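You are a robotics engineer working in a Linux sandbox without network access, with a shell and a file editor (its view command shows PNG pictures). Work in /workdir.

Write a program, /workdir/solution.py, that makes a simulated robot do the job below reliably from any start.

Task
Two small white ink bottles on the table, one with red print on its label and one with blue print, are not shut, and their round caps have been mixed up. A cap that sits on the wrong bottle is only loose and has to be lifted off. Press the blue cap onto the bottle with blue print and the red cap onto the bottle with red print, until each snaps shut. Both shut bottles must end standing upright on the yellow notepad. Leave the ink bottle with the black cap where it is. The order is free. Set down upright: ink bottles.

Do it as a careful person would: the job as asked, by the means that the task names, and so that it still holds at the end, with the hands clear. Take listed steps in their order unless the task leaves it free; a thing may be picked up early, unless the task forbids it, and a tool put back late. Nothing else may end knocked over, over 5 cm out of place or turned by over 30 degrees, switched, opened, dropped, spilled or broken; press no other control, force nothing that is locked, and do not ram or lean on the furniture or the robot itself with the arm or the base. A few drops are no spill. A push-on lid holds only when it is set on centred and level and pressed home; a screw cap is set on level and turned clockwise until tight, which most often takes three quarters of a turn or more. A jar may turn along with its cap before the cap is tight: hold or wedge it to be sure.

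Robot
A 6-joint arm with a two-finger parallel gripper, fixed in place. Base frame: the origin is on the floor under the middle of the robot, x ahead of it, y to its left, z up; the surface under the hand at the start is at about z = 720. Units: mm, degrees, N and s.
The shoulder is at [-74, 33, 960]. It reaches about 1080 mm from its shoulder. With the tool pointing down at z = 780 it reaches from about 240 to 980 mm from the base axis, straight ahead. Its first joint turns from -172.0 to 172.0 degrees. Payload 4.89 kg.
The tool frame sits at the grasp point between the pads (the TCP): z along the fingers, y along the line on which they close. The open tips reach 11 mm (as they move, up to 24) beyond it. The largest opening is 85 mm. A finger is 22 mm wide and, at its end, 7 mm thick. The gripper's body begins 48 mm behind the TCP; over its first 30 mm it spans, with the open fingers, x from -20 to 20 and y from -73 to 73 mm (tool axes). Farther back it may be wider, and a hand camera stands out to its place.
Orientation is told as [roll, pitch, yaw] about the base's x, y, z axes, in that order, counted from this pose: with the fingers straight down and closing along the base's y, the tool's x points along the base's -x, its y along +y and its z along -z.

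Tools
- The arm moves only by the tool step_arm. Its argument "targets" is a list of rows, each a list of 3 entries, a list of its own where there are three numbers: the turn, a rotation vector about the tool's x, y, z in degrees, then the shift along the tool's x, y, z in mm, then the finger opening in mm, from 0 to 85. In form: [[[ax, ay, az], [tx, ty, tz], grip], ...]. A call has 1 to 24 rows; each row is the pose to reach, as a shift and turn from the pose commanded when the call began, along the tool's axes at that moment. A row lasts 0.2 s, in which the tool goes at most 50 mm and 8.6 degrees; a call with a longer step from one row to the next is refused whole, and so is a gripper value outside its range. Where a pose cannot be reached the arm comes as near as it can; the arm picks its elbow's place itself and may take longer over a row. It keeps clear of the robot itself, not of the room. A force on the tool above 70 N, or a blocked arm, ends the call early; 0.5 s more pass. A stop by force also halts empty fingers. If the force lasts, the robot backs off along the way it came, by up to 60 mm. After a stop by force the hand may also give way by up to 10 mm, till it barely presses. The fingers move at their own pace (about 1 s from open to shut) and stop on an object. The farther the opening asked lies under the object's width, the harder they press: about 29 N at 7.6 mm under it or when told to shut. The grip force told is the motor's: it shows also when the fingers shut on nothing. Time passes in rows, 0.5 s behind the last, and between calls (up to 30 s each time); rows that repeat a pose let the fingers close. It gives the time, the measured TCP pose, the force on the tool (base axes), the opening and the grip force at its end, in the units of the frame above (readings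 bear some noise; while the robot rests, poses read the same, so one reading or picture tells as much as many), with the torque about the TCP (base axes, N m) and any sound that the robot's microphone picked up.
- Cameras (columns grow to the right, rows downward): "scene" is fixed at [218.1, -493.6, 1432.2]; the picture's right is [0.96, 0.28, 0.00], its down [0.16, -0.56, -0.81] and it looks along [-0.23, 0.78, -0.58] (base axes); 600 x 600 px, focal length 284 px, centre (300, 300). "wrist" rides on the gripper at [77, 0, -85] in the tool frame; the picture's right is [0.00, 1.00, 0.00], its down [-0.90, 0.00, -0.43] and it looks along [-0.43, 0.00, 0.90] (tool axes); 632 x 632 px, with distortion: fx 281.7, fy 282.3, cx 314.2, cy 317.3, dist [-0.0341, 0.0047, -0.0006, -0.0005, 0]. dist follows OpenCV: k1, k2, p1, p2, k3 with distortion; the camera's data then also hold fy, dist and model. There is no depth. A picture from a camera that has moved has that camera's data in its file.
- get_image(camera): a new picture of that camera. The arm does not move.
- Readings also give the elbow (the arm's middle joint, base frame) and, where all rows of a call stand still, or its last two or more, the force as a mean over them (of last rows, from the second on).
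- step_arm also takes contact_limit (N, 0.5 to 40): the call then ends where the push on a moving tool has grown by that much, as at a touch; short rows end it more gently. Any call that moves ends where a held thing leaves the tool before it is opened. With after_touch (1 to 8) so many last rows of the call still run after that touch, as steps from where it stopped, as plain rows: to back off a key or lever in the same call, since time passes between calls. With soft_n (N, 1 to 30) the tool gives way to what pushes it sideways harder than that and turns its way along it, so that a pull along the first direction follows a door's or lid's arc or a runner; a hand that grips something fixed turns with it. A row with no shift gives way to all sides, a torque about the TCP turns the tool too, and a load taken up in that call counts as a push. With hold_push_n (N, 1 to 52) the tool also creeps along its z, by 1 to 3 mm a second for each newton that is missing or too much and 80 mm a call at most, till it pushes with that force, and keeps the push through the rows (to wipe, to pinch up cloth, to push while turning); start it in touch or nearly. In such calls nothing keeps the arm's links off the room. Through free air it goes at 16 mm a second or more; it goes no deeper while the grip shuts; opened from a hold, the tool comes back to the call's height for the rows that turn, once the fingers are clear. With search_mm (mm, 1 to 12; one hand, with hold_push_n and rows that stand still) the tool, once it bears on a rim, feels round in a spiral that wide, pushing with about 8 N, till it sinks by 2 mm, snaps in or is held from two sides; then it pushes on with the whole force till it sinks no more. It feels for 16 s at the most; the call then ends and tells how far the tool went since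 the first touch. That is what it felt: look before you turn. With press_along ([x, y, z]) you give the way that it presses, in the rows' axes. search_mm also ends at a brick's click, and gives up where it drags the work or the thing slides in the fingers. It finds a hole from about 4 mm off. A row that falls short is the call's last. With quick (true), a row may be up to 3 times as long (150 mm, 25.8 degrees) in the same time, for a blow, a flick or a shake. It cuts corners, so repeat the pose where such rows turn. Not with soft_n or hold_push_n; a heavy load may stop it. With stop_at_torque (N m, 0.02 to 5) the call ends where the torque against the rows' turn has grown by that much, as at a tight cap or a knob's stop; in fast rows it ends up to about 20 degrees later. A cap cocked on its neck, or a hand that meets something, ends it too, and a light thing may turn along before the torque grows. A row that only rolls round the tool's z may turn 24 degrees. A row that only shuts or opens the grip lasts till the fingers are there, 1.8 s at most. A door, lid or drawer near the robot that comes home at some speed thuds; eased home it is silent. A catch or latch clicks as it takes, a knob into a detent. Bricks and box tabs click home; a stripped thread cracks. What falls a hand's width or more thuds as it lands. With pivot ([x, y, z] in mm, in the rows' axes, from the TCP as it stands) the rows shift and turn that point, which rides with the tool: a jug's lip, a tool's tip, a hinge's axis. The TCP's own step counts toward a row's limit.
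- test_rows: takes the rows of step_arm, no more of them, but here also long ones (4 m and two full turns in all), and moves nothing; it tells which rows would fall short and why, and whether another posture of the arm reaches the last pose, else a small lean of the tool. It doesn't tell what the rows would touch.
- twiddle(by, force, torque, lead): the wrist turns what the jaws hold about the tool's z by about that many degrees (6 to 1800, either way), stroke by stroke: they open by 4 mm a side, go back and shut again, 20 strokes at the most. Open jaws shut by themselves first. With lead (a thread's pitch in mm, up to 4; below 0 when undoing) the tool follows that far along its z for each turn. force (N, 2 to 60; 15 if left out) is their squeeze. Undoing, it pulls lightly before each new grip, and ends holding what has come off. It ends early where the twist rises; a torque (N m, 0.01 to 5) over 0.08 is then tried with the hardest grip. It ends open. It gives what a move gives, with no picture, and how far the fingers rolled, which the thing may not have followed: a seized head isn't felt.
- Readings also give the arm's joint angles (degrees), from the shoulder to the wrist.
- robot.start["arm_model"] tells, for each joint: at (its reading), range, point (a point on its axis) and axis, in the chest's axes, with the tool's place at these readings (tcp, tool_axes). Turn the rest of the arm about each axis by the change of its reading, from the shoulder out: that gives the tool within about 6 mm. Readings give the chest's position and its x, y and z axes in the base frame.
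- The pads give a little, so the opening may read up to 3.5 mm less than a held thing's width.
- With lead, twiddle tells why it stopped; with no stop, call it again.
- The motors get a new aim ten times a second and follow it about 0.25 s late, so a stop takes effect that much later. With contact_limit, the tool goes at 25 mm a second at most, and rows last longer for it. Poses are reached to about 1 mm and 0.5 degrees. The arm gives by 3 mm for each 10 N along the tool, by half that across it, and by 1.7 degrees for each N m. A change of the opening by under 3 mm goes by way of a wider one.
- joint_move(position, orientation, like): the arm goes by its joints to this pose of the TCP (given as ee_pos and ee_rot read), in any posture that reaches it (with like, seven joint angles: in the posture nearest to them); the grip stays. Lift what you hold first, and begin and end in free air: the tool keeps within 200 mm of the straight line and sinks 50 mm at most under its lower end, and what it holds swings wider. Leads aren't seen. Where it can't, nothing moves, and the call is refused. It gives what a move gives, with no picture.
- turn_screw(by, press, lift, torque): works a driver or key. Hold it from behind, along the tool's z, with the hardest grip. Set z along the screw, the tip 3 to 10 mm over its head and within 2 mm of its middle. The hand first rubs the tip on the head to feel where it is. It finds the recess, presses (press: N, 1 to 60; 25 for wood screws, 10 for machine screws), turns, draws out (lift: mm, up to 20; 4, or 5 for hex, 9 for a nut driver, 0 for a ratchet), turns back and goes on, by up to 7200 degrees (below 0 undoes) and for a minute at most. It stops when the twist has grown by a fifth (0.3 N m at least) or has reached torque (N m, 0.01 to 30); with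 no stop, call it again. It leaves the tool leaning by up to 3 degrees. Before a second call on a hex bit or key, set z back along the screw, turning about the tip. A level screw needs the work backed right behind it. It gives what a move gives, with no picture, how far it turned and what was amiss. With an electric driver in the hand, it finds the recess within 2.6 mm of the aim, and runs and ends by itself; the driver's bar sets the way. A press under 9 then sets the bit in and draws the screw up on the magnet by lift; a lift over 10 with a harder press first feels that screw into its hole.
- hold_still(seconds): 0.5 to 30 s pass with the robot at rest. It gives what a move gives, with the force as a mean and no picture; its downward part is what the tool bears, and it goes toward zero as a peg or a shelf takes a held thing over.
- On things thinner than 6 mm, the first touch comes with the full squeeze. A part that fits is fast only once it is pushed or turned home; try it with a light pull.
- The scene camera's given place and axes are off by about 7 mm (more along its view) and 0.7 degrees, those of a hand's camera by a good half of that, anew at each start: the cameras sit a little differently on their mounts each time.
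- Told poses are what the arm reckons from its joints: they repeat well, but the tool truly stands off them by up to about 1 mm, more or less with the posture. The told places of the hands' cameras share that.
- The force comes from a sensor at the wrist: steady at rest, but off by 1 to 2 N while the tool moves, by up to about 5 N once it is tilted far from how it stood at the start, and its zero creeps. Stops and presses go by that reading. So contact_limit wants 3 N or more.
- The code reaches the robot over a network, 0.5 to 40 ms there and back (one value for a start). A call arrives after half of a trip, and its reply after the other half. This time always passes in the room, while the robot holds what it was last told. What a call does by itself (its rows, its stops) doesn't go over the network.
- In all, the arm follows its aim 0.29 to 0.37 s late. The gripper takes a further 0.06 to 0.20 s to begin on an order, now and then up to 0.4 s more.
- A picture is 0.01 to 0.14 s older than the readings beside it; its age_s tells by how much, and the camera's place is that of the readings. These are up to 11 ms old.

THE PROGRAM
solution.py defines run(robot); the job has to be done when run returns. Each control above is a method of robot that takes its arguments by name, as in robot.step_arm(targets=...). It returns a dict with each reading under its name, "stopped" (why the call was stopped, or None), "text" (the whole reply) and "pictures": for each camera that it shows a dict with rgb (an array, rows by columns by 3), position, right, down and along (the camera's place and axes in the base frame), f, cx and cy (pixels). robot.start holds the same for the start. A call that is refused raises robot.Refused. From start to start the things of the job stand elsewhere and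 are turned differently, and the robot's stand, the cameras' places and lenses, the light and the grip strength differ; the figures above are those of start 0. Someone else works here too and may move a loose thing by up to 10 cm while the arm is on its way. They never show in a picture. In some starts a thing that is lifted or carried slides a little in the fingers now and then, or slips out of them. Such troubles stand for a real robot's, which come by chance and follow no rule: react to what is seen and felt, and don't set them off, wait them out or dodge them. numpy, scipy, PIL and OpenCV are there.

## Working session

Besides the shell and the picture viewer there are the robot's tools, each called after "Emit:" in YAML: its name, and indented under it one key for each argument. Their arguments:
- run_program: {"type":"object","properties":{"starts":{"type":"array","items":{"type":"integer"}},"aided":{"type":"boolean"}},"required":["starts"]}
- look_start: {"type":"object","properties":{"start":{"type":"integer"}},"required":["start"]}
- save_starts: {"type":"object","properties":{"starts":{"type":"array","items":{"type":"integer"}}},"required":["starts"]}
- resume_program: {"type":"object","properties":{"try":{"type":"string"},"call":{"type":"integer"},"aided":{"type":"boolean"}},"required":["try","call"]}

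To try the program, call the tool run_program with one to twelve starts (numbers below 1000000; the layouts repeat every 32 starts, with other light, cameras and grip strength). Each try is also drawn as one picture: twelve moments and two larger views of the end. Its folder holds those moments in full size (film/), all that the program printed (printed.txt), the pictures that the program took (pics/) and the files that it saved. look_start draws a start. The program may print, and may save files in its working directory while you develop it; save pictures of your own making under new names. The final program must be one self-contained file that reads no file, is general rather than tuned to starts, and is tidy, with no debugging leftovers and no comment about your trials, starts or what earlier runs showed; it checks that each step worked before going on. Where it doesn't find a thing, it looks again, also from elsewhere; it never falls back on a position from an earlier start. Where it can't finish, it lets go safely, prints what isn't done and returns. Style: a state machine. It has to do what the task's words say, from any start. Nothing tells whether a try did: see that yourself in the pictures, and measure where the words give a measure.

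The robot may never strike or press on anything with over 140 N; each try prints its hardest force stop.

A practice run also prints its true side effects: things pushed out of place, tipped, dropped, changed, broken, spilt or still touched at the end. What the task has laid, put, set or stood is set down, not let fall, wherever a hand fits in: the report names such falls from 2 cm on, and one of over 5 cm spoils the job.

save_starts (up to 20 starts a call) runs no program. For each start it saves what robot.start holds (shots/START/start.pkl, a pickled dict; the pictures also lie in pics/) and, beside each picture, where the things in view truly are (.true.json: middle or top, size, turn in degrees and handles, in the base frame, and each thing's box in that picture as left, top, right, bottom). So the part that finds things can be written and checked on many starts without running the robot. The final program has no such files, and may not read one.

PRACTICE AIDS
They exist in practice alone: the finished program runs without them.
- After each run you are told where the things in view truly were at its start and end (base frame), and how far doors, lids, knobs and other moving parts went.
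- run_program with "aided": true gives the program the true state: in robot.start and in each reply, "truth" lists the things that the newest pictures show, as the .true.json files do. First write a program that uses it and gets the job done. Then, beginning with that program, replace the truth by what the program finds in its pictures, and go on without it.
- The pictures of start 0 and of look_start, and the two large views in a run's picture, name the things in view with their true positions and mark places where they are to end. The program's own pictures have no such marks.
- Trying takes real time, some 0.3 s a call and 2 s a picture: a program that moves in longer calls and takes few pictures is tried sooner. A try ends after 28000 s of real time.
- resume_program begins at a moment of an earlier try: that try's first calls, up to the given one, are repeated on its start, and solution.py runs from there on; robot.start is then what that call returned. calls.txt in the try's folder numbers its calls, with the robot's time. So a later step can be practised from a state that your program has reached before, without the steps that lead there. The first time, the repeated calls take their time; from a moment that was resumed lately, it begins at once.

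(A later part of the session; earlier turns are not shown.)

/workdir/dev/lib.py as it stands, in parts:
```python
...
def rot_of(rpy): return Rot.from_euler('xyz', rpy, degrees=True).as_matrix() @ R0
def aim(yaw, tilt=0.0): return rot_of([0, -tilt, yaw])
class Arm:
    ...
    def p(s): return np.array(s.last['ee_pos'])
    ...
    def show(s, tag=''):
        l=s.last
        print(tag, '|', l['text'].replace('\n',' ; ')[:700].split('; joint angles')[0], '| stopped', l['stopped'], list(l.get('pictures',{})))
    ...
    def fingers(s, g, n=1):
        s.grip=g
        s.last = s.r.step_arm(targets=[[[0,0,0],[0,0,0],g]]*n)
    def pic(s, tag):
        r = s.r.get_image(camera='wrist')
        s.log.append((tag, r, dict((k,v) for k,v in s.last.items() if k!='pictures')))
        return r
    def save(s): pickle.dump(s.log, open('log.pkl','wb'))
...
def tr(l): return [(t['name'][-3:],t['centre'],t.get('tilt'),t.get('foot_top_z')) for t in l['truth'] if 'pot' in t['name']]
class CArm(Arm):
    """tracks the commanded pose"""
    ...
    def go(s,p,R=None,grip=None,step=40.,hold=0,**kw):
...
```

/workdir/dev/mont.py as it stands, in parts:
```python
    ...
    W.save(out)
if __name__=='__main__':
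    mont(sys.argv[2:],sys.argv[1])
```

Emit:
run_program:
  starts: [0]
  aided: true

```text
start 0: the program ran to its end; ended at 78 s after 74 calls; force stops 0; side effects: refill blue/cap is still touched; picture: runs/004_start0/film.png
truly, at the start (base frame, mm): ink refill pot middle [137.0, 565.0, 748.0], turned -46.0 degrees; ink refill pot middle [200.0, 480.0, 748.0], turned 0.0 degrees; test log pad middle [198.0, 796.0, 724.0], turned -79.0 degrees; refill pot cap middle [200.0, 480.0, 772.0], turned 0.0 degrees; ruler middle [-190.0, 588.0, 721.0], turned 2.0 degrees; refill pot cap middle [300.0, 670.0, 727.0], turned 0.0 degrees; refill pot cap middle [410.0, 490.0, 772.0], turned 0.0 degrees; ink refill pot middle [410.0, 490.0, 748.0], turned 0.0 degrees
truly, at the end (base frame, mm): ink refill pot middle [137.0, 565.0, 748.0], turned -46.0 degrees; ink refill pot middle [200.0, 480.0, 748.0], turned 0.0 degrees; test log pad middle [198.0, 796.0, 724.0], turned -79.0 degrees; refill pot cap middle [135.0, 561.0, 790.0], turned 0.0 degrees; refill pot cap middle [300.0, 670.0, 727.0], turned 0.0 degrees; refill pot cap middle [410.0, 490.0, 772.0], turned 0.0 degrees; ink refill pot middle [410.0, 490.0, 748.0], turned 0.0 degrees; ruler middle [-190.0, 588.0, 721.0], turned 2.0 degrees; paper strip middle [-176.0, 831.0, 724.0], its own corners [[-222.0, 682.0, 720.0], [-129.0, 683.0, 738.0], [-132.0, 980.0, 733.0], [-226.0, 979.0, 720.0]], 100% lying open
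uch as was asked; the commanded pose now lies on the row's line, as far along as the tool got"]
[('pot', [137.0, 565.0, 748.0], 0, [720.0, 776.0]), ('pot', [200.0, 480.0, 748.0], 0, [720.0, 776.0]), ('cap', [137.0, 564.0, 783.0], 1, [776.0, 790.0])]
[1.2, 0][136.58957583 563.67236886 778.        ] 58.6 p[136.5, 564.0, 801.2] r[0.2, 0.0, 70.2] f[-0.2, -0.1, 1.2] t[0.01, 0.01, 0.0] g31.5/29.0 ["stopped in row 6: the force on the tool changed by as much as was asked; the commanded pose now lies on the row's line, as far along as the tool got"]
[('pot', [137.0, 565.0, 748.0], 0, [720.0, 776.0]), ('pot', [200.0, 480.0, 748.0], 0, [720.0, 776.0]), ('cap', [136.0, 564.0, 783.0], 1, [776.0, 790.0])]
[0, 1.7][135.40252254 565.38143424 778.        ] 63.1 p[134.6, 565.7, 801.0] r[0.2, 0.0, 70.2] f[0.1, -0.1, 0.5] t[0.04, 0.01, 0.01] g31.5/28.9 ["stopped in row 6: the force on the tool changed by as much as was asked; the commanded pose now lies on the row's line, as far along as the tool got"]
[('pot', [137.0, 565.0, 748.0], 0, [720.0, 776.0]), ('pot', [200.0, 480.0, 748.0], 0, [720.0, 776.0]), ('cap', [135.0, 566.0, 783.0], 1, [776.0, 790.0])]
[2.2, 0][136.24755568 562.73267623 778.        ] 67.6 p[136.0, 563.0, 801.0] r[0.2, 0.0, 70.2] f[-0.3, 0.2, 0.8] t[-0.03, -0.01, 0.0] g31.5/28.7 ["stopped in row 6: the force on the tool changed by as much as was asked; the commanded pose now lies on the row's line, as far along as the tool got"]
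[('pot', [137.0, 565.0, 748.0], 0, [720.0, 776.0]), ('pot', [200.0, 480.0, 748.0], 0, [720.0, 776.0]), ('cap', [136.0, 563.0, 783.0], 1, [776.0, 790.0])]
[0, 3][134.18092214 565.82606043 778.        ] 72.0 p[134.0, 565.7, 801.1] r[0.2, 0.0, 70.2] f[0.0, 0.1, 0.6] t[-0.01, 0.0, 0.02] g31.5/28.9 ["stopped in row 5: the force on the tool changed by as much as was asked; the commanded pose now lies on the row's line, as far along as the tool got"]
[('pot', [137.0, 565.0, 748.0], 0, [720.0, 776.0]), ('pot', [200.0, 480.0, 748.0], 0, [720.0, 776.0]), ('cap', [134.0, 566.0, 783.0], 1, [776.0, 790.0])]
[4, 0][135.63191943 561.04122952 778.        ] 76.5 p[135.2, 561.2, 800.9] r[0.3, 0.0, 70.2] f[0.1, 0.0, 0.7] t[0.01, 0.03, 0.02] g31.5/28.8 ["stopped in row 6: the force on the tool changed by as much as was asked; the commanded pose now lies on the row's line, as far along as the tool got"]
[('pot', [137.0, 565.0, 748.0], 0, [720.0, 776.0]), ('pot', [200.0, 480.0, 748.0], 0, [720.0, 776.0]), ('cap', [135.0, 561.0, 783.0], 1, [776.0, 790.0])]
```

```bash
cd /workdir; d=$(ls -d runs/* | tail -1); cut -c1-300 $d/printed.txt | head -44
```

```text
(array([-0.3,  0.6,  0.1]), array([0.1 , 0.28, 0.1 ]))
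0 (array([ 0.2,  0.2, -0.3]), array([0.07, 0.19, 0.  ]))
0 (array([ 0.2,  0.2, -0.3]), array([0.07, 0.19, 0.  ]))
0 (array([ 0.2,  0.2, -0.3]), array([0.07, 0.19, 0.  ]))
0 (array([ 0.2,  0.2, -0.3]), array([0.07, 0.19, 0.  ]))
0.3 (array([ 0.2,  0.2, -0.6]), array([0.07, 0.19, 0.  ]))
0.3 (array([ 0.2,  0.2, -0.3]), array([0.07, 0.19, 0.  ]))
0.3 (array([ 0.2,  0.2, -0.6]), array([0.07, 0.19, 0.  ]))
0.3 (array([ 0.2,  0.2, -0.3]), array([0.07, 0.19, 0.  ]))
2 (array([ 0.1,  0. , -0.3]), array([0.07, 0.19, 0.  ]))
2 (array([ 0. ,  0. , -0.2]), array([0.07, 0.19, 0.  ]))
2 (array([ 0. ,  0. , -0.1]), array([0.07, 0.19, 0.  ]))
2 (array([ 0.1,  0.1, -0.4]), array([0.07, 0.19, 0.  ]))
5 (array([ 0. , -0.2, -0.2]), array([0.07, 0.19, 0.  ]))
5 (array([ 0.2,  0.2, -0.3]), array([0.07, 0.19, 0.  ]))
5 (array([-0.2,  0. , -0.1]), array([0.07, 0.19, 0.  ]))
5 (array([ 0. ,  0.3, -0.1]), array([0.07, 0.19, 0.  ]))
10 (array([-0.2,  0. , -0.1]), array([0.07, 0.19, 0.  ]))
10 (array([0.1, 0.2, 0.1]), array([0.07, 0.19, 0.  ]))
10 (array([-0.3, -0.1, -0.7]), array([0.07, 0.19, 0.  ]))
10 (array([-0.3,  0.1, -0.1]), array([0.07, 0.19, 0.  ]))
20 (array([-0.2,  0.1, -0.5]), array([0.07, 0.19, 0.  ]))
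20 (array([-0.2,  0.3,  0. ]), array([0.07, 0.19, 0.  ]))
20 (array([-0.5, -0.2, -0.4]), array([0.07, 0.19, 0.  ]))
20 (array([-0.1,  0.1,  0. ]), array([0.07, 0.19, 0.  ]))
50 (array([-0.3, -0.1, -0.3]), array([0.07, 0.19, 0.  ]))
50 (array([-0.3,  0.1,  0.1]), array([0.07, 0.19, 0.  ]))
50 (array([-0.3, -0.2, -0.2]), array([0.07, 0.19, 0.  ]))
50 (array([0. , 0.5, 0.4]), array([0.07, 0.19, 0.  ]))
rot 1 (array([0. , 0.4, 0.3]), array([0.07, 0.19, 0.  ]))
rot 1 (array([0. , 0.4, 0.4]), array([ 0.07,  0.19, -0.  ]))
rot 1 (array([0. , 0.5, 0.4]), array([0.07, 0.19, 0.  ]))
rot 1 (array([0. , 0.5, 0.4]), array([ 0.07,  0.19, -0.  ]))
rot 10 (array([-0.4,  0.4, -0.6]), array([0.03, 0.2 , 0.  ]))
rot 10 (array([-0.4,  0.4, -0.4]), array([0.07, 0.19, 0.2 ]))
rot 10 (array([-0.4,  0.5, -0.3]), array([0.03, 0.2 , 0.  ]))
rot 10 (array([-0.4,  0.5, -0.3]), array([0.07, 0.19, 0.1 ]))
hold (array([0. , 0.2, 0.1]), array([0.07, 0.19, 0.2 ]))
hold (array([-0.3,  0.5, -0.2]), array([0.07, 0.19, 0.2 ]))
hold (array([-0.3,  0.3,  0. ]), array([0.07, 0.19, 0.2 ]))
down 45.9 p[200.1, 479.8, 790.0] r[0.3, 0.0, 70.2] f[-0.1, 0.2, 0.0] t[-0.02, 0.01, 0.01] g50.4/0.0 []
grip 47.4 p[200.0, 479.8, 789.9] r[0.3, 0.0, 70.2] f[0.1, 0.0, -0.1] t[0.0, 0.03, 0.02] g31.5/28.7 ['mean force: [0.1, -0.03, -0.09]']
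[0.7, 0][136.7605859  564.14221517 778.        ] 54.0 p[137.2, 564.2, 801.0] r[0.3, 0.0, 70.2] f[-0.1, 0.0, 0.8] t[0.01, -0.03, 0.0] g31.5/28.3 ["stopped in row 6: the force on the tool changed by as much as was asked; the commanded pose now lies on the row's line, as far along as the tool got"]
[('pot', [137.0, 565.0, 748.0], 0, [720.0, 776.0]), ('pot', [200.0, 480.0, 748.0], 0, [720.0, 776.0]), ('cap', [137.0, 564.0, 783.0], 1, [776.0, 790.0])]
```

```bash
cd /workdir; cat dev/lib.py > solution.py; cat >> solution.py <<'E'
def run(robot):
    a = CArm(robot)
    B = np.array([137,565,776.]); C=np.array([200,480,778.]); D=np.array([300,670,733.])
    R=aim(70)
    a.go(C+[0,0,100], R, grip=50)
    a.go(C+[0,0,12.5], step=10); a.show('down')
    a.fingers(0); a.show('grip'); off=a.p-C
    a.go(C+[0,0,35], step=10)
    a.go(B+[0,0,37], step=20)
    for o in ([1,0],[0,1.2],[-1.5,-1],[0,-2.5],[3,1]):
        bb=[t for t in a.last['truth'] if t['name']=='ink refill pot' and abs(t['centre'][0]-137)<20][0]['centre']
        q=np.array([bb[0],bb[1],778])+[off[0],off[1],0]+np.array([o[0],o[1],0])
        a.go(q+[0,0,28], step=10)
        a.go(q+[0,0,27], step=10)
        a.go(q+[0,0,10], step=1.5,contact_limit=3); a.show(str(o)+str(q))
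        if a.p[2]>798:
            def tq():
                T=[];F=[]
                for i in range(4):
                    a.last=robot.hold_still(seconds=0.5); T.append(a.last['torque']); F.append(a.last['mean force'])
                print('   T',T,'F',np.mean(F,0))
            tq()
            a.go(a.cp+[0,0,-3]); tq()
            a.go(a.cp+[0,0,3])
            a.last=robot.step_arm(targets=[[[0,0,0],[0,0,0],0]]*3,hold_push_n=7,search_mm=4); a.show('search'); a.cp=a.p
        print([t for t in tr(a.pic('c')) if abs(t[1][0]-137)<20])
        a.go(a.cp*[1,1,0]+[0,0,808], step=3); a.show('up')
    a.save()
E
```

```text
(no output)
```

Emit:
run_program:
  starts: [0]
  aided: true

```text
start 0: the program ran to its end; ended at 99 s after 63 calls; force stops 0; side effects: refill blue/cap is still touched; picture: runs/005_start0/film.png
truly, at the start (base frame, mm): ink refill pot middle [137.0, 565.0, 748.0], turned -46.0 degrees; ink refill pot middle [200.0, 480.0, 748.0], turned 0.0 degrees; test log pad middle [198.0, 796.0, 724.0], turned -79.0 degrees; refill pot cap middle [200.0, 480.0, 772.0], turned 0.0 degrees; ruler middle [-190.0, 588.0, 721.0], turned 2.0 degrees; refill pot cap middle [300.0, 670.0, 727.0], turned 0.0 degrees; refill pot cap middle [410.0, 490.0, 772.0], turned 0.0 degrees; ink refill pot middle [410.0, 490.0, 748.0], turned 0.0 degrees
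truly, at the end (base frame, mm): ink refill pot middle [144.0, 560.0, 765.0], turned -44.0 degrees; ink refill pot middle [200.0, 480.0, 748.0], turned 0.0 degrees; test log pad middle [198.0, 796.0, 724.0], turned -79.0 degrees; refill pot cap middle [145.0, 562.0, 789.0], turned -3.0 degrees; refill pot cap middle [300.0, 670.0, 727.0], turned 0.0 degrees; refill pot cap middle [410.0, 490.0, 772.0], turned 0.0 degrees; ink refill pot middle [410.0, 490.0, 748.0], turned 0.0 degrees; ruler middle [-190.0, 588.0, 721.0], turned 2.0 degrees; paper strip middle [-176.0, 831.0, 724.0], its own corners [[-222.0, 682.0, 720.0], [-129.0, 683.0, 738.0], [-132.0, 980.0, 733.0], [-226.0, 979.0, 720.0]], 100% lying open
1, -0.3, 70.0] f[0.1, -0.4, 0.9] t[0.04, 0.02, -0.01] g31.5/28.8 ["stopped in row 4: the force on the tool changed by as much as was asked; the commanded pose now lies on the row's line, as far along as the tool got"]
   T [[0.07, 0.03, 0.0], [0.07, 0.02, 0.01], [0.09, 0.05, 0.0], [0.08, 0.02, 0.0]] F [ 0.2    -0.455   0.7475]
   T [[0.12, -0.01, 0.01], [0.13, -0.05, 0.01], [0.15, -0.03, 0.0], [0.13, -0.03, 0.0]] F [ 0.1225 -0.235   5.5625]
search 61.0 p[138.8, 563.2, 792.0] r[-0.2, -0.1, 70.0] f[-0.1, -0.5, 3.2] t[0.03, -0.01, 0.0] g31.5/29.3 ['mean force: [-0.12, -0.3, 6.24]', 'the tool went since the first touch: [2.7, 0.4, -10.0]', 'stopped in row 3: it sank and bears again, or is held from two sides; the commanded pose is now the measured one']
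[('pot', [138.0, 562.0, 748.0], 0, [720.0, 776.0]), ('cap', [139.0, 563.0, 774.0], 6, [765.0, 782.0])]
up 62.9 p[138.5, 562.8, 806.8] r[-0.2, -0.1, 70.0] f[0.0, 0.3, -0.7] t[-0.03, 0.02, 0.0] g31.5/28.2 []
[0, -2.5][138.  559.8 778. ] 66.0 p[137.9, 560.1, 802.3] r[-0.2, -0.1, 70.0] f[0.2, -0.2, 0.9] t[0.04, 0.04, 0.01] g31.5/29.2 ["stopped in row 4: the force on the tool changed by as much as was asked; the commanded pose now lies on the row's line, as far along as the tool got"]
   T [[0.04, 0.03, 0.01], [-0.02, 0.04, 0.01], [0.0, 0.03, 0.01], [0.03, 0.02, 0.01]] F [ 0.1375 -0.115   0.63  ]
   T [[0.07, -0.04, 0.01], [0.05, -0.03, 0.0], [0.07, -0.02, 0.0], [0.05, -0.01, 0.0]] F [-5.000e-03  1.475e-01  6.205e+00]
search 90.4 p[142.7, 562.7, 790.9] r[-0.2, -0.7, 70.0] f[0.5, 1.0, 1.9] t[0.08, 0.01, 0.01] g31.5/28.5 ['mean force: [0.13, -0.17, 6.45]', 'the tool went since the first touch: [4.1, 2.4, -11.2]', 'heard: snap', 'stopped in row 3: it sank and bears again, or is held from two sides; the commanded pose is now the measured one']
[('pot', [142.0, 562.0, 749.0], 2, [720.0, 777.0]), ('cap', [142.0, 562.0, 773.0], 3, [765.0, 780.0])]
up 92.3 p[142.5, 562.2, 807.1] r[-0.2, -0.5, 70.0] f[0.0, 0.1, -0.6] t[-0.01, 0.02, 0.0] g31.5/28.5 []
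[3, 1][145.  562.3 778. ] 96.8 p[144.9, 562.4, 791.4] r[-0.2, -0.5, 70.0] f[0.0, -0.3, 0.2] t[0.1, 0.0, 0.01] g31.5/28.9 ["stopped in row 11: the force on the tool changed by as much as was asked; the commanded pose now lies on the row's line, as far along as the tool got"]
[('pot', [144.0, 561.0, 749.0], 3, [720.0, 779.0]), ('cap', [145.0, 562.0, 773.0], 3, [765.0, 781.0])]
up 98.7 p[145.1, 561.9, 807.9] r[-0.2, -0.5, 70.0] f[0.2, 0.1, -0.8] t[-0.01, 0.03, -0.01] g31.5/28.5 []
```

```bash
cd /workdir; d=$(ls -d runs/* | tail -1); cut -c1-400 $d/printed.txt | sed 's/stopped in row.*got//' | head -44
```

```text
down 5.0 p[200.0, 480.3, 790.4] r[0.2, 0.0, 70.0] f[0.2, 0.0, 0.1] t[0.01, 0.04, 0.02] g50.4/0.1 []
grip 6.5 p[200.0, 480.3, 790.5] r[0.2, 0.0, 70.0] f[0.3, 0.1, 0.3] t[-0.01, 0.04, 0.02] g31.9/28.6 ['mean force: [0.16, -0.06, 0.27]']
[1, 0][138.  565.3 778. ] 14.2 p[137.7, 565.6, 792.1] r[0.2, 0.0, 70.0] f[0.1, -0.3, 1.0] t[0.06, 0.01, 0.01] g31.9/28.5 [""]
[('pot', [137.0, 565.0, 748.0], 0, [720.0, 776.0]), ('cap', [137.0, 566.0, 773.0], 1, [766.0, 780.0])]
up 16.1 p[137.3, 565.4, 807.8] r[0.2, 0.0, 70.0] f[-0.1, -0.1, -0.4] t[0.01, 0.01, 0.01] g31.9/28.7 []
[0, 1.2][137.  566.5 778. ] 19.4 p[137.1, 566.8, 801.5] r[0.2, 0.0, 70.0] f[0.0, -0.1, 0.5] t[0.04, 0.02, 0.01] g31.9/29.2 [""]
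   T [[0.07, 0.0, 0.01], [0.09, 0.03, 0.01], [0.07, 0.02, 0.01], [0.05, 0.05, 0.01]] F [ 0.095 -0.455  0.445]
   T [[-0.01, -0.04, 0.01], [-0.05, -0.03, 0.0], [-0.03, -0.01, 0.01], [-0.05, -0.03, 0.0]] F [ 0.4775 -0.62    6.8425]
search 36.2 p[137.5, 563.8, 792.2] r[0.0, -0.3, 70.0] f[0.1, -0.2, 3.4] t[0.05, 0.02, 0.01] g31.5/28.8 ['mean force: [-0.25, -0.33, 5.92]', 'the tool went since the first touch: [0.6, -3.3, -9.1]', 'stopped in row 3: it sank and bears again, or is held from two sides; the commanded pose is now the measured one']
[('pot', [137.0, 563.0, 748.0], 0, [720.0, 776.0]), ('cap', [137.0, 563.0, 774.0], 6, [765.0, 782.0])]
up 38.1 p[137.5, 563.5, 806.3] r[0.1, -0.3, 70.0] f[-0.2, -0.2, -0.4] t[0.02, -0.02, -0.01] g31.5/29.3 []
[-1.5, -1][135.5 562.3 778. ] 41.1 p[135.3, 562.6, 802.6] r[0.1, -0.3, 70.0] f[0.1, -0.4, 0.9] t[0.04, 0.02, -0.01] g31.5/28.8 [""]
   T [[0.07, 0.03, 0.0], [0.07, 0.02, 0.01], [0.09, 0.05, 0.0], [0.08, 0.02, 0.0]] F [ 0.2    -0.455   0.7475]
   T [[0.12, -0.01, 0.01], [0.13, -0.05, 0.01], [0.15, -0.03, 0.0], [0.13, -0.03, 0.0]] F [ 0.1225 -0.235   5.5625]
search 61.0 p[138.8, 563.2, 792.0] r[-0.2, -0.1, 70.0] f[-0.1, -0.5, 3.2] t[0.03, -0.01, 0.0] g31.5/29.3 ['mean force: [-0.12, -0.3, 6.24]', 'the tool went since the first touch: [2.7, 0.4, -10.0]', 'stopped in row 3: it sank and bears again, or is held from two sides; the commanded pose is now the measured one']
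[('pot', [138.0, 562.0, 748.0], 0, [720.0, 776.0]), ('cap', [139.0, 563.0, 774.0], 6, [765.0, 782.0])]
up 62.9 p[138.5, 562.8, 806.8] r[-0.2, -0.1, 70.0] f[0.0, 0.3, -0.7] t[-0.03, 0.02, 0.0] g31.5/28.2 []
[0, -2.5][138.  559.8 778. ] 66.0 p[137.9, 560.1, 802.3] r[-0.2, -0.1, 70.0] f[0.2, -0.2, 0.9] t[0.04, 0.04, 0.01] g31.5/29.2 [""]
   T [[0.04, 0.03, 0.01], [-0.02, 0.04, 0.01], [0.0, 0.03, 0.01], [0.03, 0.02, 0.01]] F [ 0.1375 -0.115   0.63  ]
   T [[0.07, -0.04, 0.01], [0.05, -0.03, 0.0], [0.07, -0.02, 0.0], [0.05, -0.01, 0.0]] F [-5.000e-03  1.475e-01  6.205e+00]
search 90.4 p[142.7, 562.7, 790.9] r[-0.2, -0.7, 70.0] f[0.5, 1.0, 1.9] t[0.08, 0.01, 0.01] g31.5/28.5 ['mean force: [0.13, -0.17, 6.45]', 'the tool went since the first touch: [4.1, 2.4, -11.2]', 'heard: snap', 'stopped in row 3: it sank and bears again, or is held from two sides; the commanded pose is now the measured one']
[('pot', [142.0, 562.0, 749.0], 2, [720.0, 777.0]), ('cap', [142.0, 562.0, 773.0], 3, [765.0, 780.0])]
up 92.3 p[142.5, 562.2, 807.1] r[-0.2, -0.5, 70.0] f[0.0, 0.1, -0.6] t[-0.01, 0.02, 0.0] g31.5/28.5 []
[3, 1][145.  562.3 778. ] 96.8 p[144.9, 562.4, 791.4] r[-0.2, -0.5, 70.0] f[0.0, -0.3, 0.2] t[0.1, 0.0, 0.01] g31.5/28.9 [""]
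[('pot', [144.0, 561.0, 749.0], 3, [720.0, 779.0]), ('cap', [145.0, 562.0, 773.0], 3, [765.0, 781.0])]
up 98.7 p[145.1, 561.9, 807.9] r[-0.2, -0.5, 70.0] f[0.2, 0.1, -0.8] t[-0.01, 0.03, -0.01] g31.5/28.5 []
```

```bash
cd /workdir; python3 -c "
import pickle,numpy as np
for s in range(16):
    d=pickle.load(open(f'shots/{s}/start.pkl','rb')); p=d['pictures']['wrist']; q=d['pictures']['scene']
    exec(open('dev/lib.py').read())
    R=rot_of(d['ee_rot'])
    print(s,p['rgb'].shape,p['f'],p['fy'],p['cx'],p['cy'],p['dist'],p['model'],np.round(R.T@(p['position']-d['ee_pos']),1),np.round(R.T@p['along'],3),'|',q['rgb'].shape,q['f'],q.get('model'), d['arm_model']['point'][0])
"
python3 - <<'E'
import sys; sys.path.insert(0,'/workdir/dev')
from PIL import Image
fs=['runs/002_start0/pics/006_wrist.png','runs/002_start0/pics/011_wrist.png','runs/002_start0/pics/014_wrist.png','runs/002_start0/pics/025_wrist.png','runs/003_start0/pics/015_wrist.png','runs/003_start0/pics/054_wrist.png']
W=Image.new('RGB',(1800,1500))
for k,f in enumerate(fs):
    y=[260,260,210,270,265,275][k]
    im=Image.open('/workdir/'+f).crop((250,y,370,y+150)).resize((600,750),Image.NEAREST).point(lambda v:min(255,int(v*1.6)))
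    W.paste(im,(600*(k%3),750*(k//3)))
W.save('/tmp/a.png')
E
```

```text
0 (632, 632, 3) 281.7 282.3 314.2 317.3 [-0.0341  0.0047 -0.0006 -0.0005  0.    ] radial [ 76.8   0.9 -83.9] [-0.431  0.001  0.902] | (600, 600, 3) 283.9 None [60.0, 0.0, 0.0]
1 (632, 632, 3) 281.7 282.3 314.2 317.3 [-0.0341  0.0047 -0.0006 -0.0005  0.    ] radial [ 76.2  -0.5 -83.9] [-0.43   0.     0.903] | (600, 600, 3) 207.0 None [60.0, 0.0, 0.0]
2 (632, 632, 3) 281.7 282.3 314.2 317.3 [-0.0341  0.0047 -0.0006 -0.0005  0.    ] radial [ 77.   -1.  -84.2] [-0.429  0.     0.903] | (600, 600, 3) 265.1 None [60.0, 0.0, 0.0]
3 (632, 632, 3) 281.7 282.3 314.2 317.3 [-0.0341  0.0047 -0.0006 -0.0005  0.    ] radial [ 77.2   0.9 -84. ] [-0.43  -0.001  0.903] | (600, 600, 3) 291.9 None [60.0, 0.0, 0.0]
4 (632, 632, 3) 281.7 282.3 314.2 317.3 [-0.0341  0.0047 -0.0006 -0.0005  0.    ] radial [ 76.2   0.3 -84.2] [-0.431  0.001  0.903] | (600, 600, 3) 278.3 None [60.0, 0.0, 0.0]
5 (632, 632, 3) 281.7 282.3 314.2 317.3 [-0.0341  0.0047 -0.0006 -0.0005  0.    ] radial [ 77.5   0.3 -84. ] [-0.43  -0.002  0.903] | (600, 600, 3) 264.6 None [60.0, 0.0, 0.0]
6 (632, 632, 3) 281.7 282.3 314.2 317.3 [-0.0341  0.0047 -0.0006 -0.0005  0.    ] radial [ 77.    0.8 -84. ] [-0.428  0.001  0.904] | (600, 600, 3) 274.6 None [60.0, 0.0, 0.0]
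7 (632, 632, 3) 281.7 282.3 314.2 317.3 [-0.0341  0.0047 -0.0006 -0.0005  0.    ] radial [ 76.6  -0.8 -84.1] [-0.43   0.002  0.903] | (600, 600, 3) 266.1 None [60.0, 0.0, 0.0]
8 (632, 632, 3) 281.7 282.3 314.2 317.3 [-0.0341  0.0047 -0.0006 -0.0005  0.    ] radial [ 77.1   0.7 -84. ] [-0.431  0.     0.902] | (600, 600, 3) 217.3 None [60.0, 0.0, 0.0]
9 (632, 632, 3) 281.7 282.3 314.2 317.3 [-0.0341  0.0047 -0.0006 -0.0005  0.    ] radial [ 76.2   0.1 -84. ] [-0.43   0.     0.903] | (600, 600, 3) 269.1 None [60.0, 0.0, 0.0]
10 (632, 632, 3) 281.7 282.3 314.2 317.3 [-0.0341  0.0047 -0.0006 -0.0005  0.    ] radial [ 76.4  -0.8 -84.1] [-0.431 -0.     0.902] | (600, 600, 3) 249.3 None [60.0, 0.0, 0.0]
11 (632, 632, 3) 281.7 282.3 314.2 317.3 [-0.0341  0.0047 -0.0006 -0.0005  0.    ] radial [ 76.5   0.6 -83.8] [-0.43   0.001  0.903] | (600, 600, 3) 308.5 None [60.0, 0.0, 0.0]
12 (632, 632, 3) 281.7 282.3 314.2 317.3 [-0.0341  0.0047 -0.0006 -0.0005  0.    ] radial [ 77.   -0.9 -84.1] [-0.432 -0.001  0.902] | (600, 600, 3) 246.3 None [60.0, 0.0, 0.0]
13 (632, 632, 3) 281.7 282.3 314.2 317.3 [-0.0341  0.0047 -0.0006 -0.0005  0.    ] radial [ 76.6   0.5 -83.8] [-0.431  0.001  0.902] | (600, 600, 3) 253.1 None [60.0, 0.0, 0.0]
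14 (632, 632, 3) 281.7 282.3 314.2 317.3 [-0.0341  0.0047 -0.0006 -0.0005  0.    ] radial [ 76.2   0.5 -83.9] [-0.429  0.     0.903] | (600, 600, 3) 307.1 None [60.0, 0.0, 0.0]
15 (632, 632, 3) 281.7 282.3 314.2 317.3 [-0.0341  0.0047 -0.0006 -0.0005  0.    ] radial [ 77.9  -0.4 -83.6] [-0.429 -0.001  0.903] | (600, 600, 3) 243.5 None [60.0, 0.0, 0.0]
```

View /tmp/a.png

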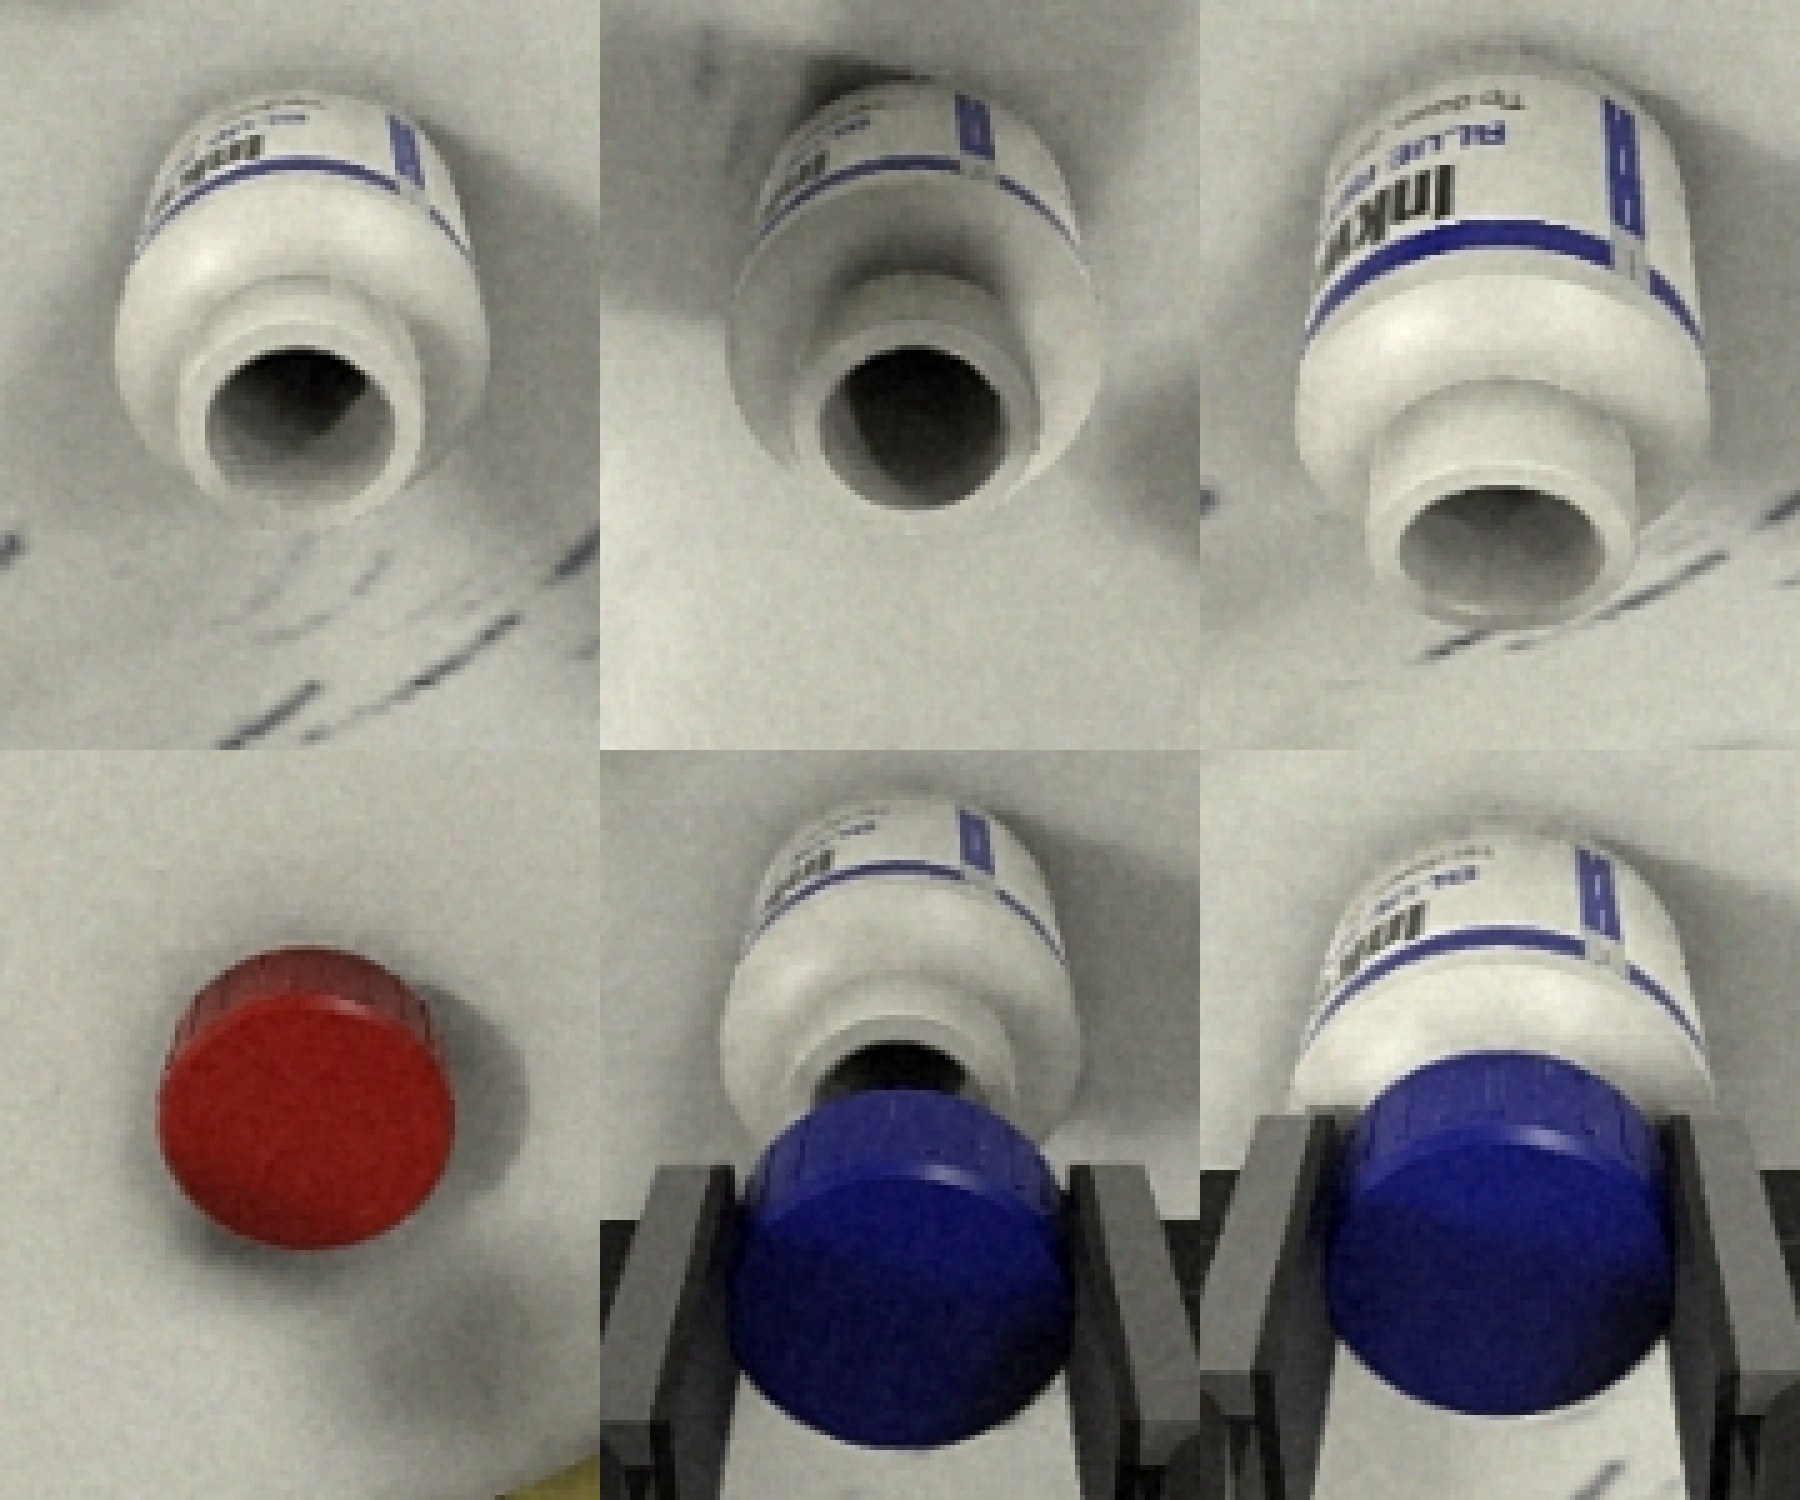

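```bash
cd /workdir; cat > dev/fit0.py <<'E'
import sys; sys.path.insert(0,'/workdir/dev')
from lib import *
from scipy import ndimage as ndi
from scipy.optimize import least_squares
class View:
    def __init__(s,pic):
        s.img=pic['rgb'].astype(np.float32)
        U,_,Vt=np.linalg.svd(np.column_stack([pic['right'],pic['down'],pic['along']])); s.R0=U@Vt; s.t0=np.array(pic['position'])
        s.f=np.array([pic['f'],pic['fy']]); s.c=np.array([pic['cx'],pic['cy']]); s.d=pic['dist']
    def project(s,X,m):
        Xc=((X-s.t0)@s.R0-m[:3])@Rot.from_rotvec(m[3:6],degrees=True).as_matrix()
        x,y=Xc[...,0]/Xc[...,2],Xc[...,1]/Xc[...,2]; k1,k2,p1,p2,k3=s.d; r=x*x+y*y; k=1+r*(k1+r*(k2+r*k3))
        return np.stack([x*k+2*p1*x*y+p2*(r+2*x*x),y*k+p1*(r+2*y*y)+2*p2*x*y],-1)*s.f*(1+(m[6]/100 if len(m)>6 else 0))+s.c
A=np.linspace(0,2*np.pi,360,endpoint=False); D=np.linspace(0,2*np.pi,64,endpoint=False); N=np.column_stack([np.cos(D),np.sin(D)])
def ringpts(rings): return np.vstack([np.column_stack([r*np.cos(A),r*np.sin(A),0*A+h]) for r,h in rings])
def edges(v,m,c,rings,reach):
    P=ringpts(rings); uv=v.project(c+P,m); i=np.argmax(uv@N.T,0); q=uv[i]
    s=np.arange(-reach-2,reach+2.01,.25); T=N[:,::-1]*[-1,1]
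    pr=0
    for o in (-1,0,1):
        xy=q[:,None]+s[None,:,None]*N[:,None]+o*T[:,None]
        pr=pr+np.stack([ndi.map_coordinates(v.img[...,k],[xy[...,1],xy[...,0]],order=1) for k in range(3)],-1)/3
    g=ndi.gaussian_filter1d(pr.mean(-1),2.5,axis=1,order=1)*4
    k=np.argmax(g[:,8:-8],1)+8; r=np.arange(64); a,b,cc=g[r,k-1],g[r,k],g[r,k+1]
    off=s[k]+.25*np.clip(.5*(a-cc)/np.minimum(a-2*b+cc,-1e-6),-1,1)
    return i,q+off[:,None]*N,b
def shape(kind,sh):
    return [(sh[0],-sh[1]),(sh[0],-sh[2]),(sh[0]-sh[2],0)] if kind=='cap' else [(sh[3],0)]
if __name__=='__main__':
    log=pickle.load(open('runs/002_start0/log.pkl','rb'))
    V={t:View(r['pictures']['wrist']) for t,r,l in log}
    obs=[('B150',0),('B80',0),('B40',0),('B40b',0),('B40c',0),('B40t',0),('B150',1),('B80',1),('B40',1),('B40b',1),('C80',1),('C40',1),('C40t',1),('D100',2),('D40',2),('C80',2)]
    kinds=['mouth','cap','cap']
    X=np.array([[137,565,776.],[200,480,778.4],[300,670,733.4]]); m=np.zeros(7); sh=np.array([16,13.4,1,10.]); bias=np.zeros(2)
    for reach in (10,6,3,2,1.5):
        E=[edges(V[t],m,X[o],shape(kinds[o],sh),reach) for t,o in obs]
        def res(p,split=False):
            out=[]
            for (t,o),(i,q,b) in zip(obs,E):
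                uv=V[t].project(p[7+3*o:10+3*o]+ringpts(shape(kinds[o],p[16:20]))[i],p[:7])
                out.append((((uv-q)*N).sum(1)+p[20+(o>0)])*np.clip(b/12,0,1))
            pri=[(p[16:20]-[16,13.4,1,10])*(100 if reach>2 else .1),p[20:]*(100 if reach>2 else .1),[p[6]*(100 if reach>2 else .1)]]
            return out if split else np.concatenate(out+pri)
        p=least_squares(res,np.r_[m,X.ravel(),sh,bias],loss='soft_l1',f_scale=.3).x
        m,X,sh,bias=p[:7],p[7:16].reshape(3,3),p[16:20],p[20:]
        np.set_printoptions(precision=2,suppress=True); print(reach,m,X.ravel(),sh,bias)
    for (t,o),r in zip(obs,res(p,True)):
        print(t,o,'rms %.2f'%r.std(),'mean %.2f'%r.mean(),'shift',np.linalg.lstsq(N,r,rcond=None)[0])
    pickle.dump((m,X),open('/tmp/cal0.pkl','wb'))
    # unwrap labels
    outs=[]
    for t,o in (('B40t',0),('C40t',1),('B40t',1),('g85',1),('D100',0)):
        v=V[t]; az=np.arctan2(*(v.t0-X[o])[1::-1]); th=az+np.radians(np.linspace(-80,80,320)); z=np.linspace(60,0,480)
        TH,Z=np.meshgrid(th,z); P=np.stack([X[o,0]+22*np.cos(TH),X[o,1]+22*np.sin(TH),X[0,2]-56+Z],-1)
        uv=v.project(P,m).astype(np.float32); im=cv2.remap(v.img,uv[...,0],uv[...,1],cv2.INTER_LINEAR)*1.6
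        for h in range(0,60,5): im[479-h*8,:20 if h%10 else 50]=(0,255,0)
        outs.append(im)
    cv2.imwrite('/tmp/a.png',np.hstack(outs)[...,::-1])
E
python3 dev/fit0.py
```

```text
10 [ 1.34  1.19 -5.68  0.19  0.21  0.02 -0.  ] [137.82 566.2  775.67 200.81 480.62 777.92 300.8  670.79 732.84] [15.88 13.4   1.    9.97] [-0. -0.]
6 [ 1.43  1.38 -5.34  0.21  0.25 -0.03  0.  ] [137.61 566.07 775.88 200.71 480.99 777.76 300.77 671.09 732.66] [15.99 13.4   1.   10.  ] [ 0. -0.]
3 [ 1.45  1.37 -5.31  0.22  0.25 -0.03  0.  ] [137.59 566.07 775.82 200.7  480.99 777.74 300.8  671.12 732.57] [15.99 13.4   1.   10.  ] [ 0. -0.]
2 [ 1.48  1.16 -5.23  0.2   0.23 -0.02  0.15] [137.6  566.08 775.47 200.69 480.98 778.74 300.82 671.13 733.49] [16.14 14.58  2.41 10.41] [-0.65 -0.24]
1.5 [ 1.48  1.14 -5.21  0.2   0.23 -0.02  0.14] [137.61 566.09 775.45 200.69 480.98 778.74 300.82 671.12 733.49] [16.15 14.57  2.45 10.38] [-0.59 -0.24]
B150 0 rms 0.27 mean 0.05 shift [0.22 0.09]
B80 0 rms 0.26 mean 0.00 shift [ 0.06 -0.33]
B40 0 rms 0.23 mean 0.02 shift [-0.15  0.06]
B40b 0 rms 0.26 mean 0.09 shift [-0.26 -0.07]
B40c 0 rms 0.34 mean 0.10 shift [0.31 0.01]
B40t 0 rms 0.41 mean -0.16 shift [0.26 0.12]
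B150 1 rms 0.12 mean 0.03 shift [0.01 0.04]
B80 1 rms 0.16 mean -0.05 shift [ 0.08 -0.09]
B40 1 rms 0.23 mean 0.03 shift [-0.21  0.1 ]
B40b 1 rms 0.25 mean -0.01 shift [-0.04  0.14]
C80 1 rms 0.18 mean 0.01 shift [-0.16  0.06]
C40 1 rms 0.19 mean 0.00 shift [ 0.02 -0.03]
C40t 1 rms 0.17 mean 0.00 shift [ 0.1  -0.13]
D100 2 rms 0.20 mean -0.02 shift [0.11 0.05]
D40 2 rms 0.21 mean 0.02 shift [-0.01 -0.07]
C80 2 rms 0.07 mean 0.02 shift [0.   0.04][ WARN:0@2.480] global loadsave.cpp:1063 imwrite_ Unsupported depth image for selected encoder is fallbacked to CV_8U.
```

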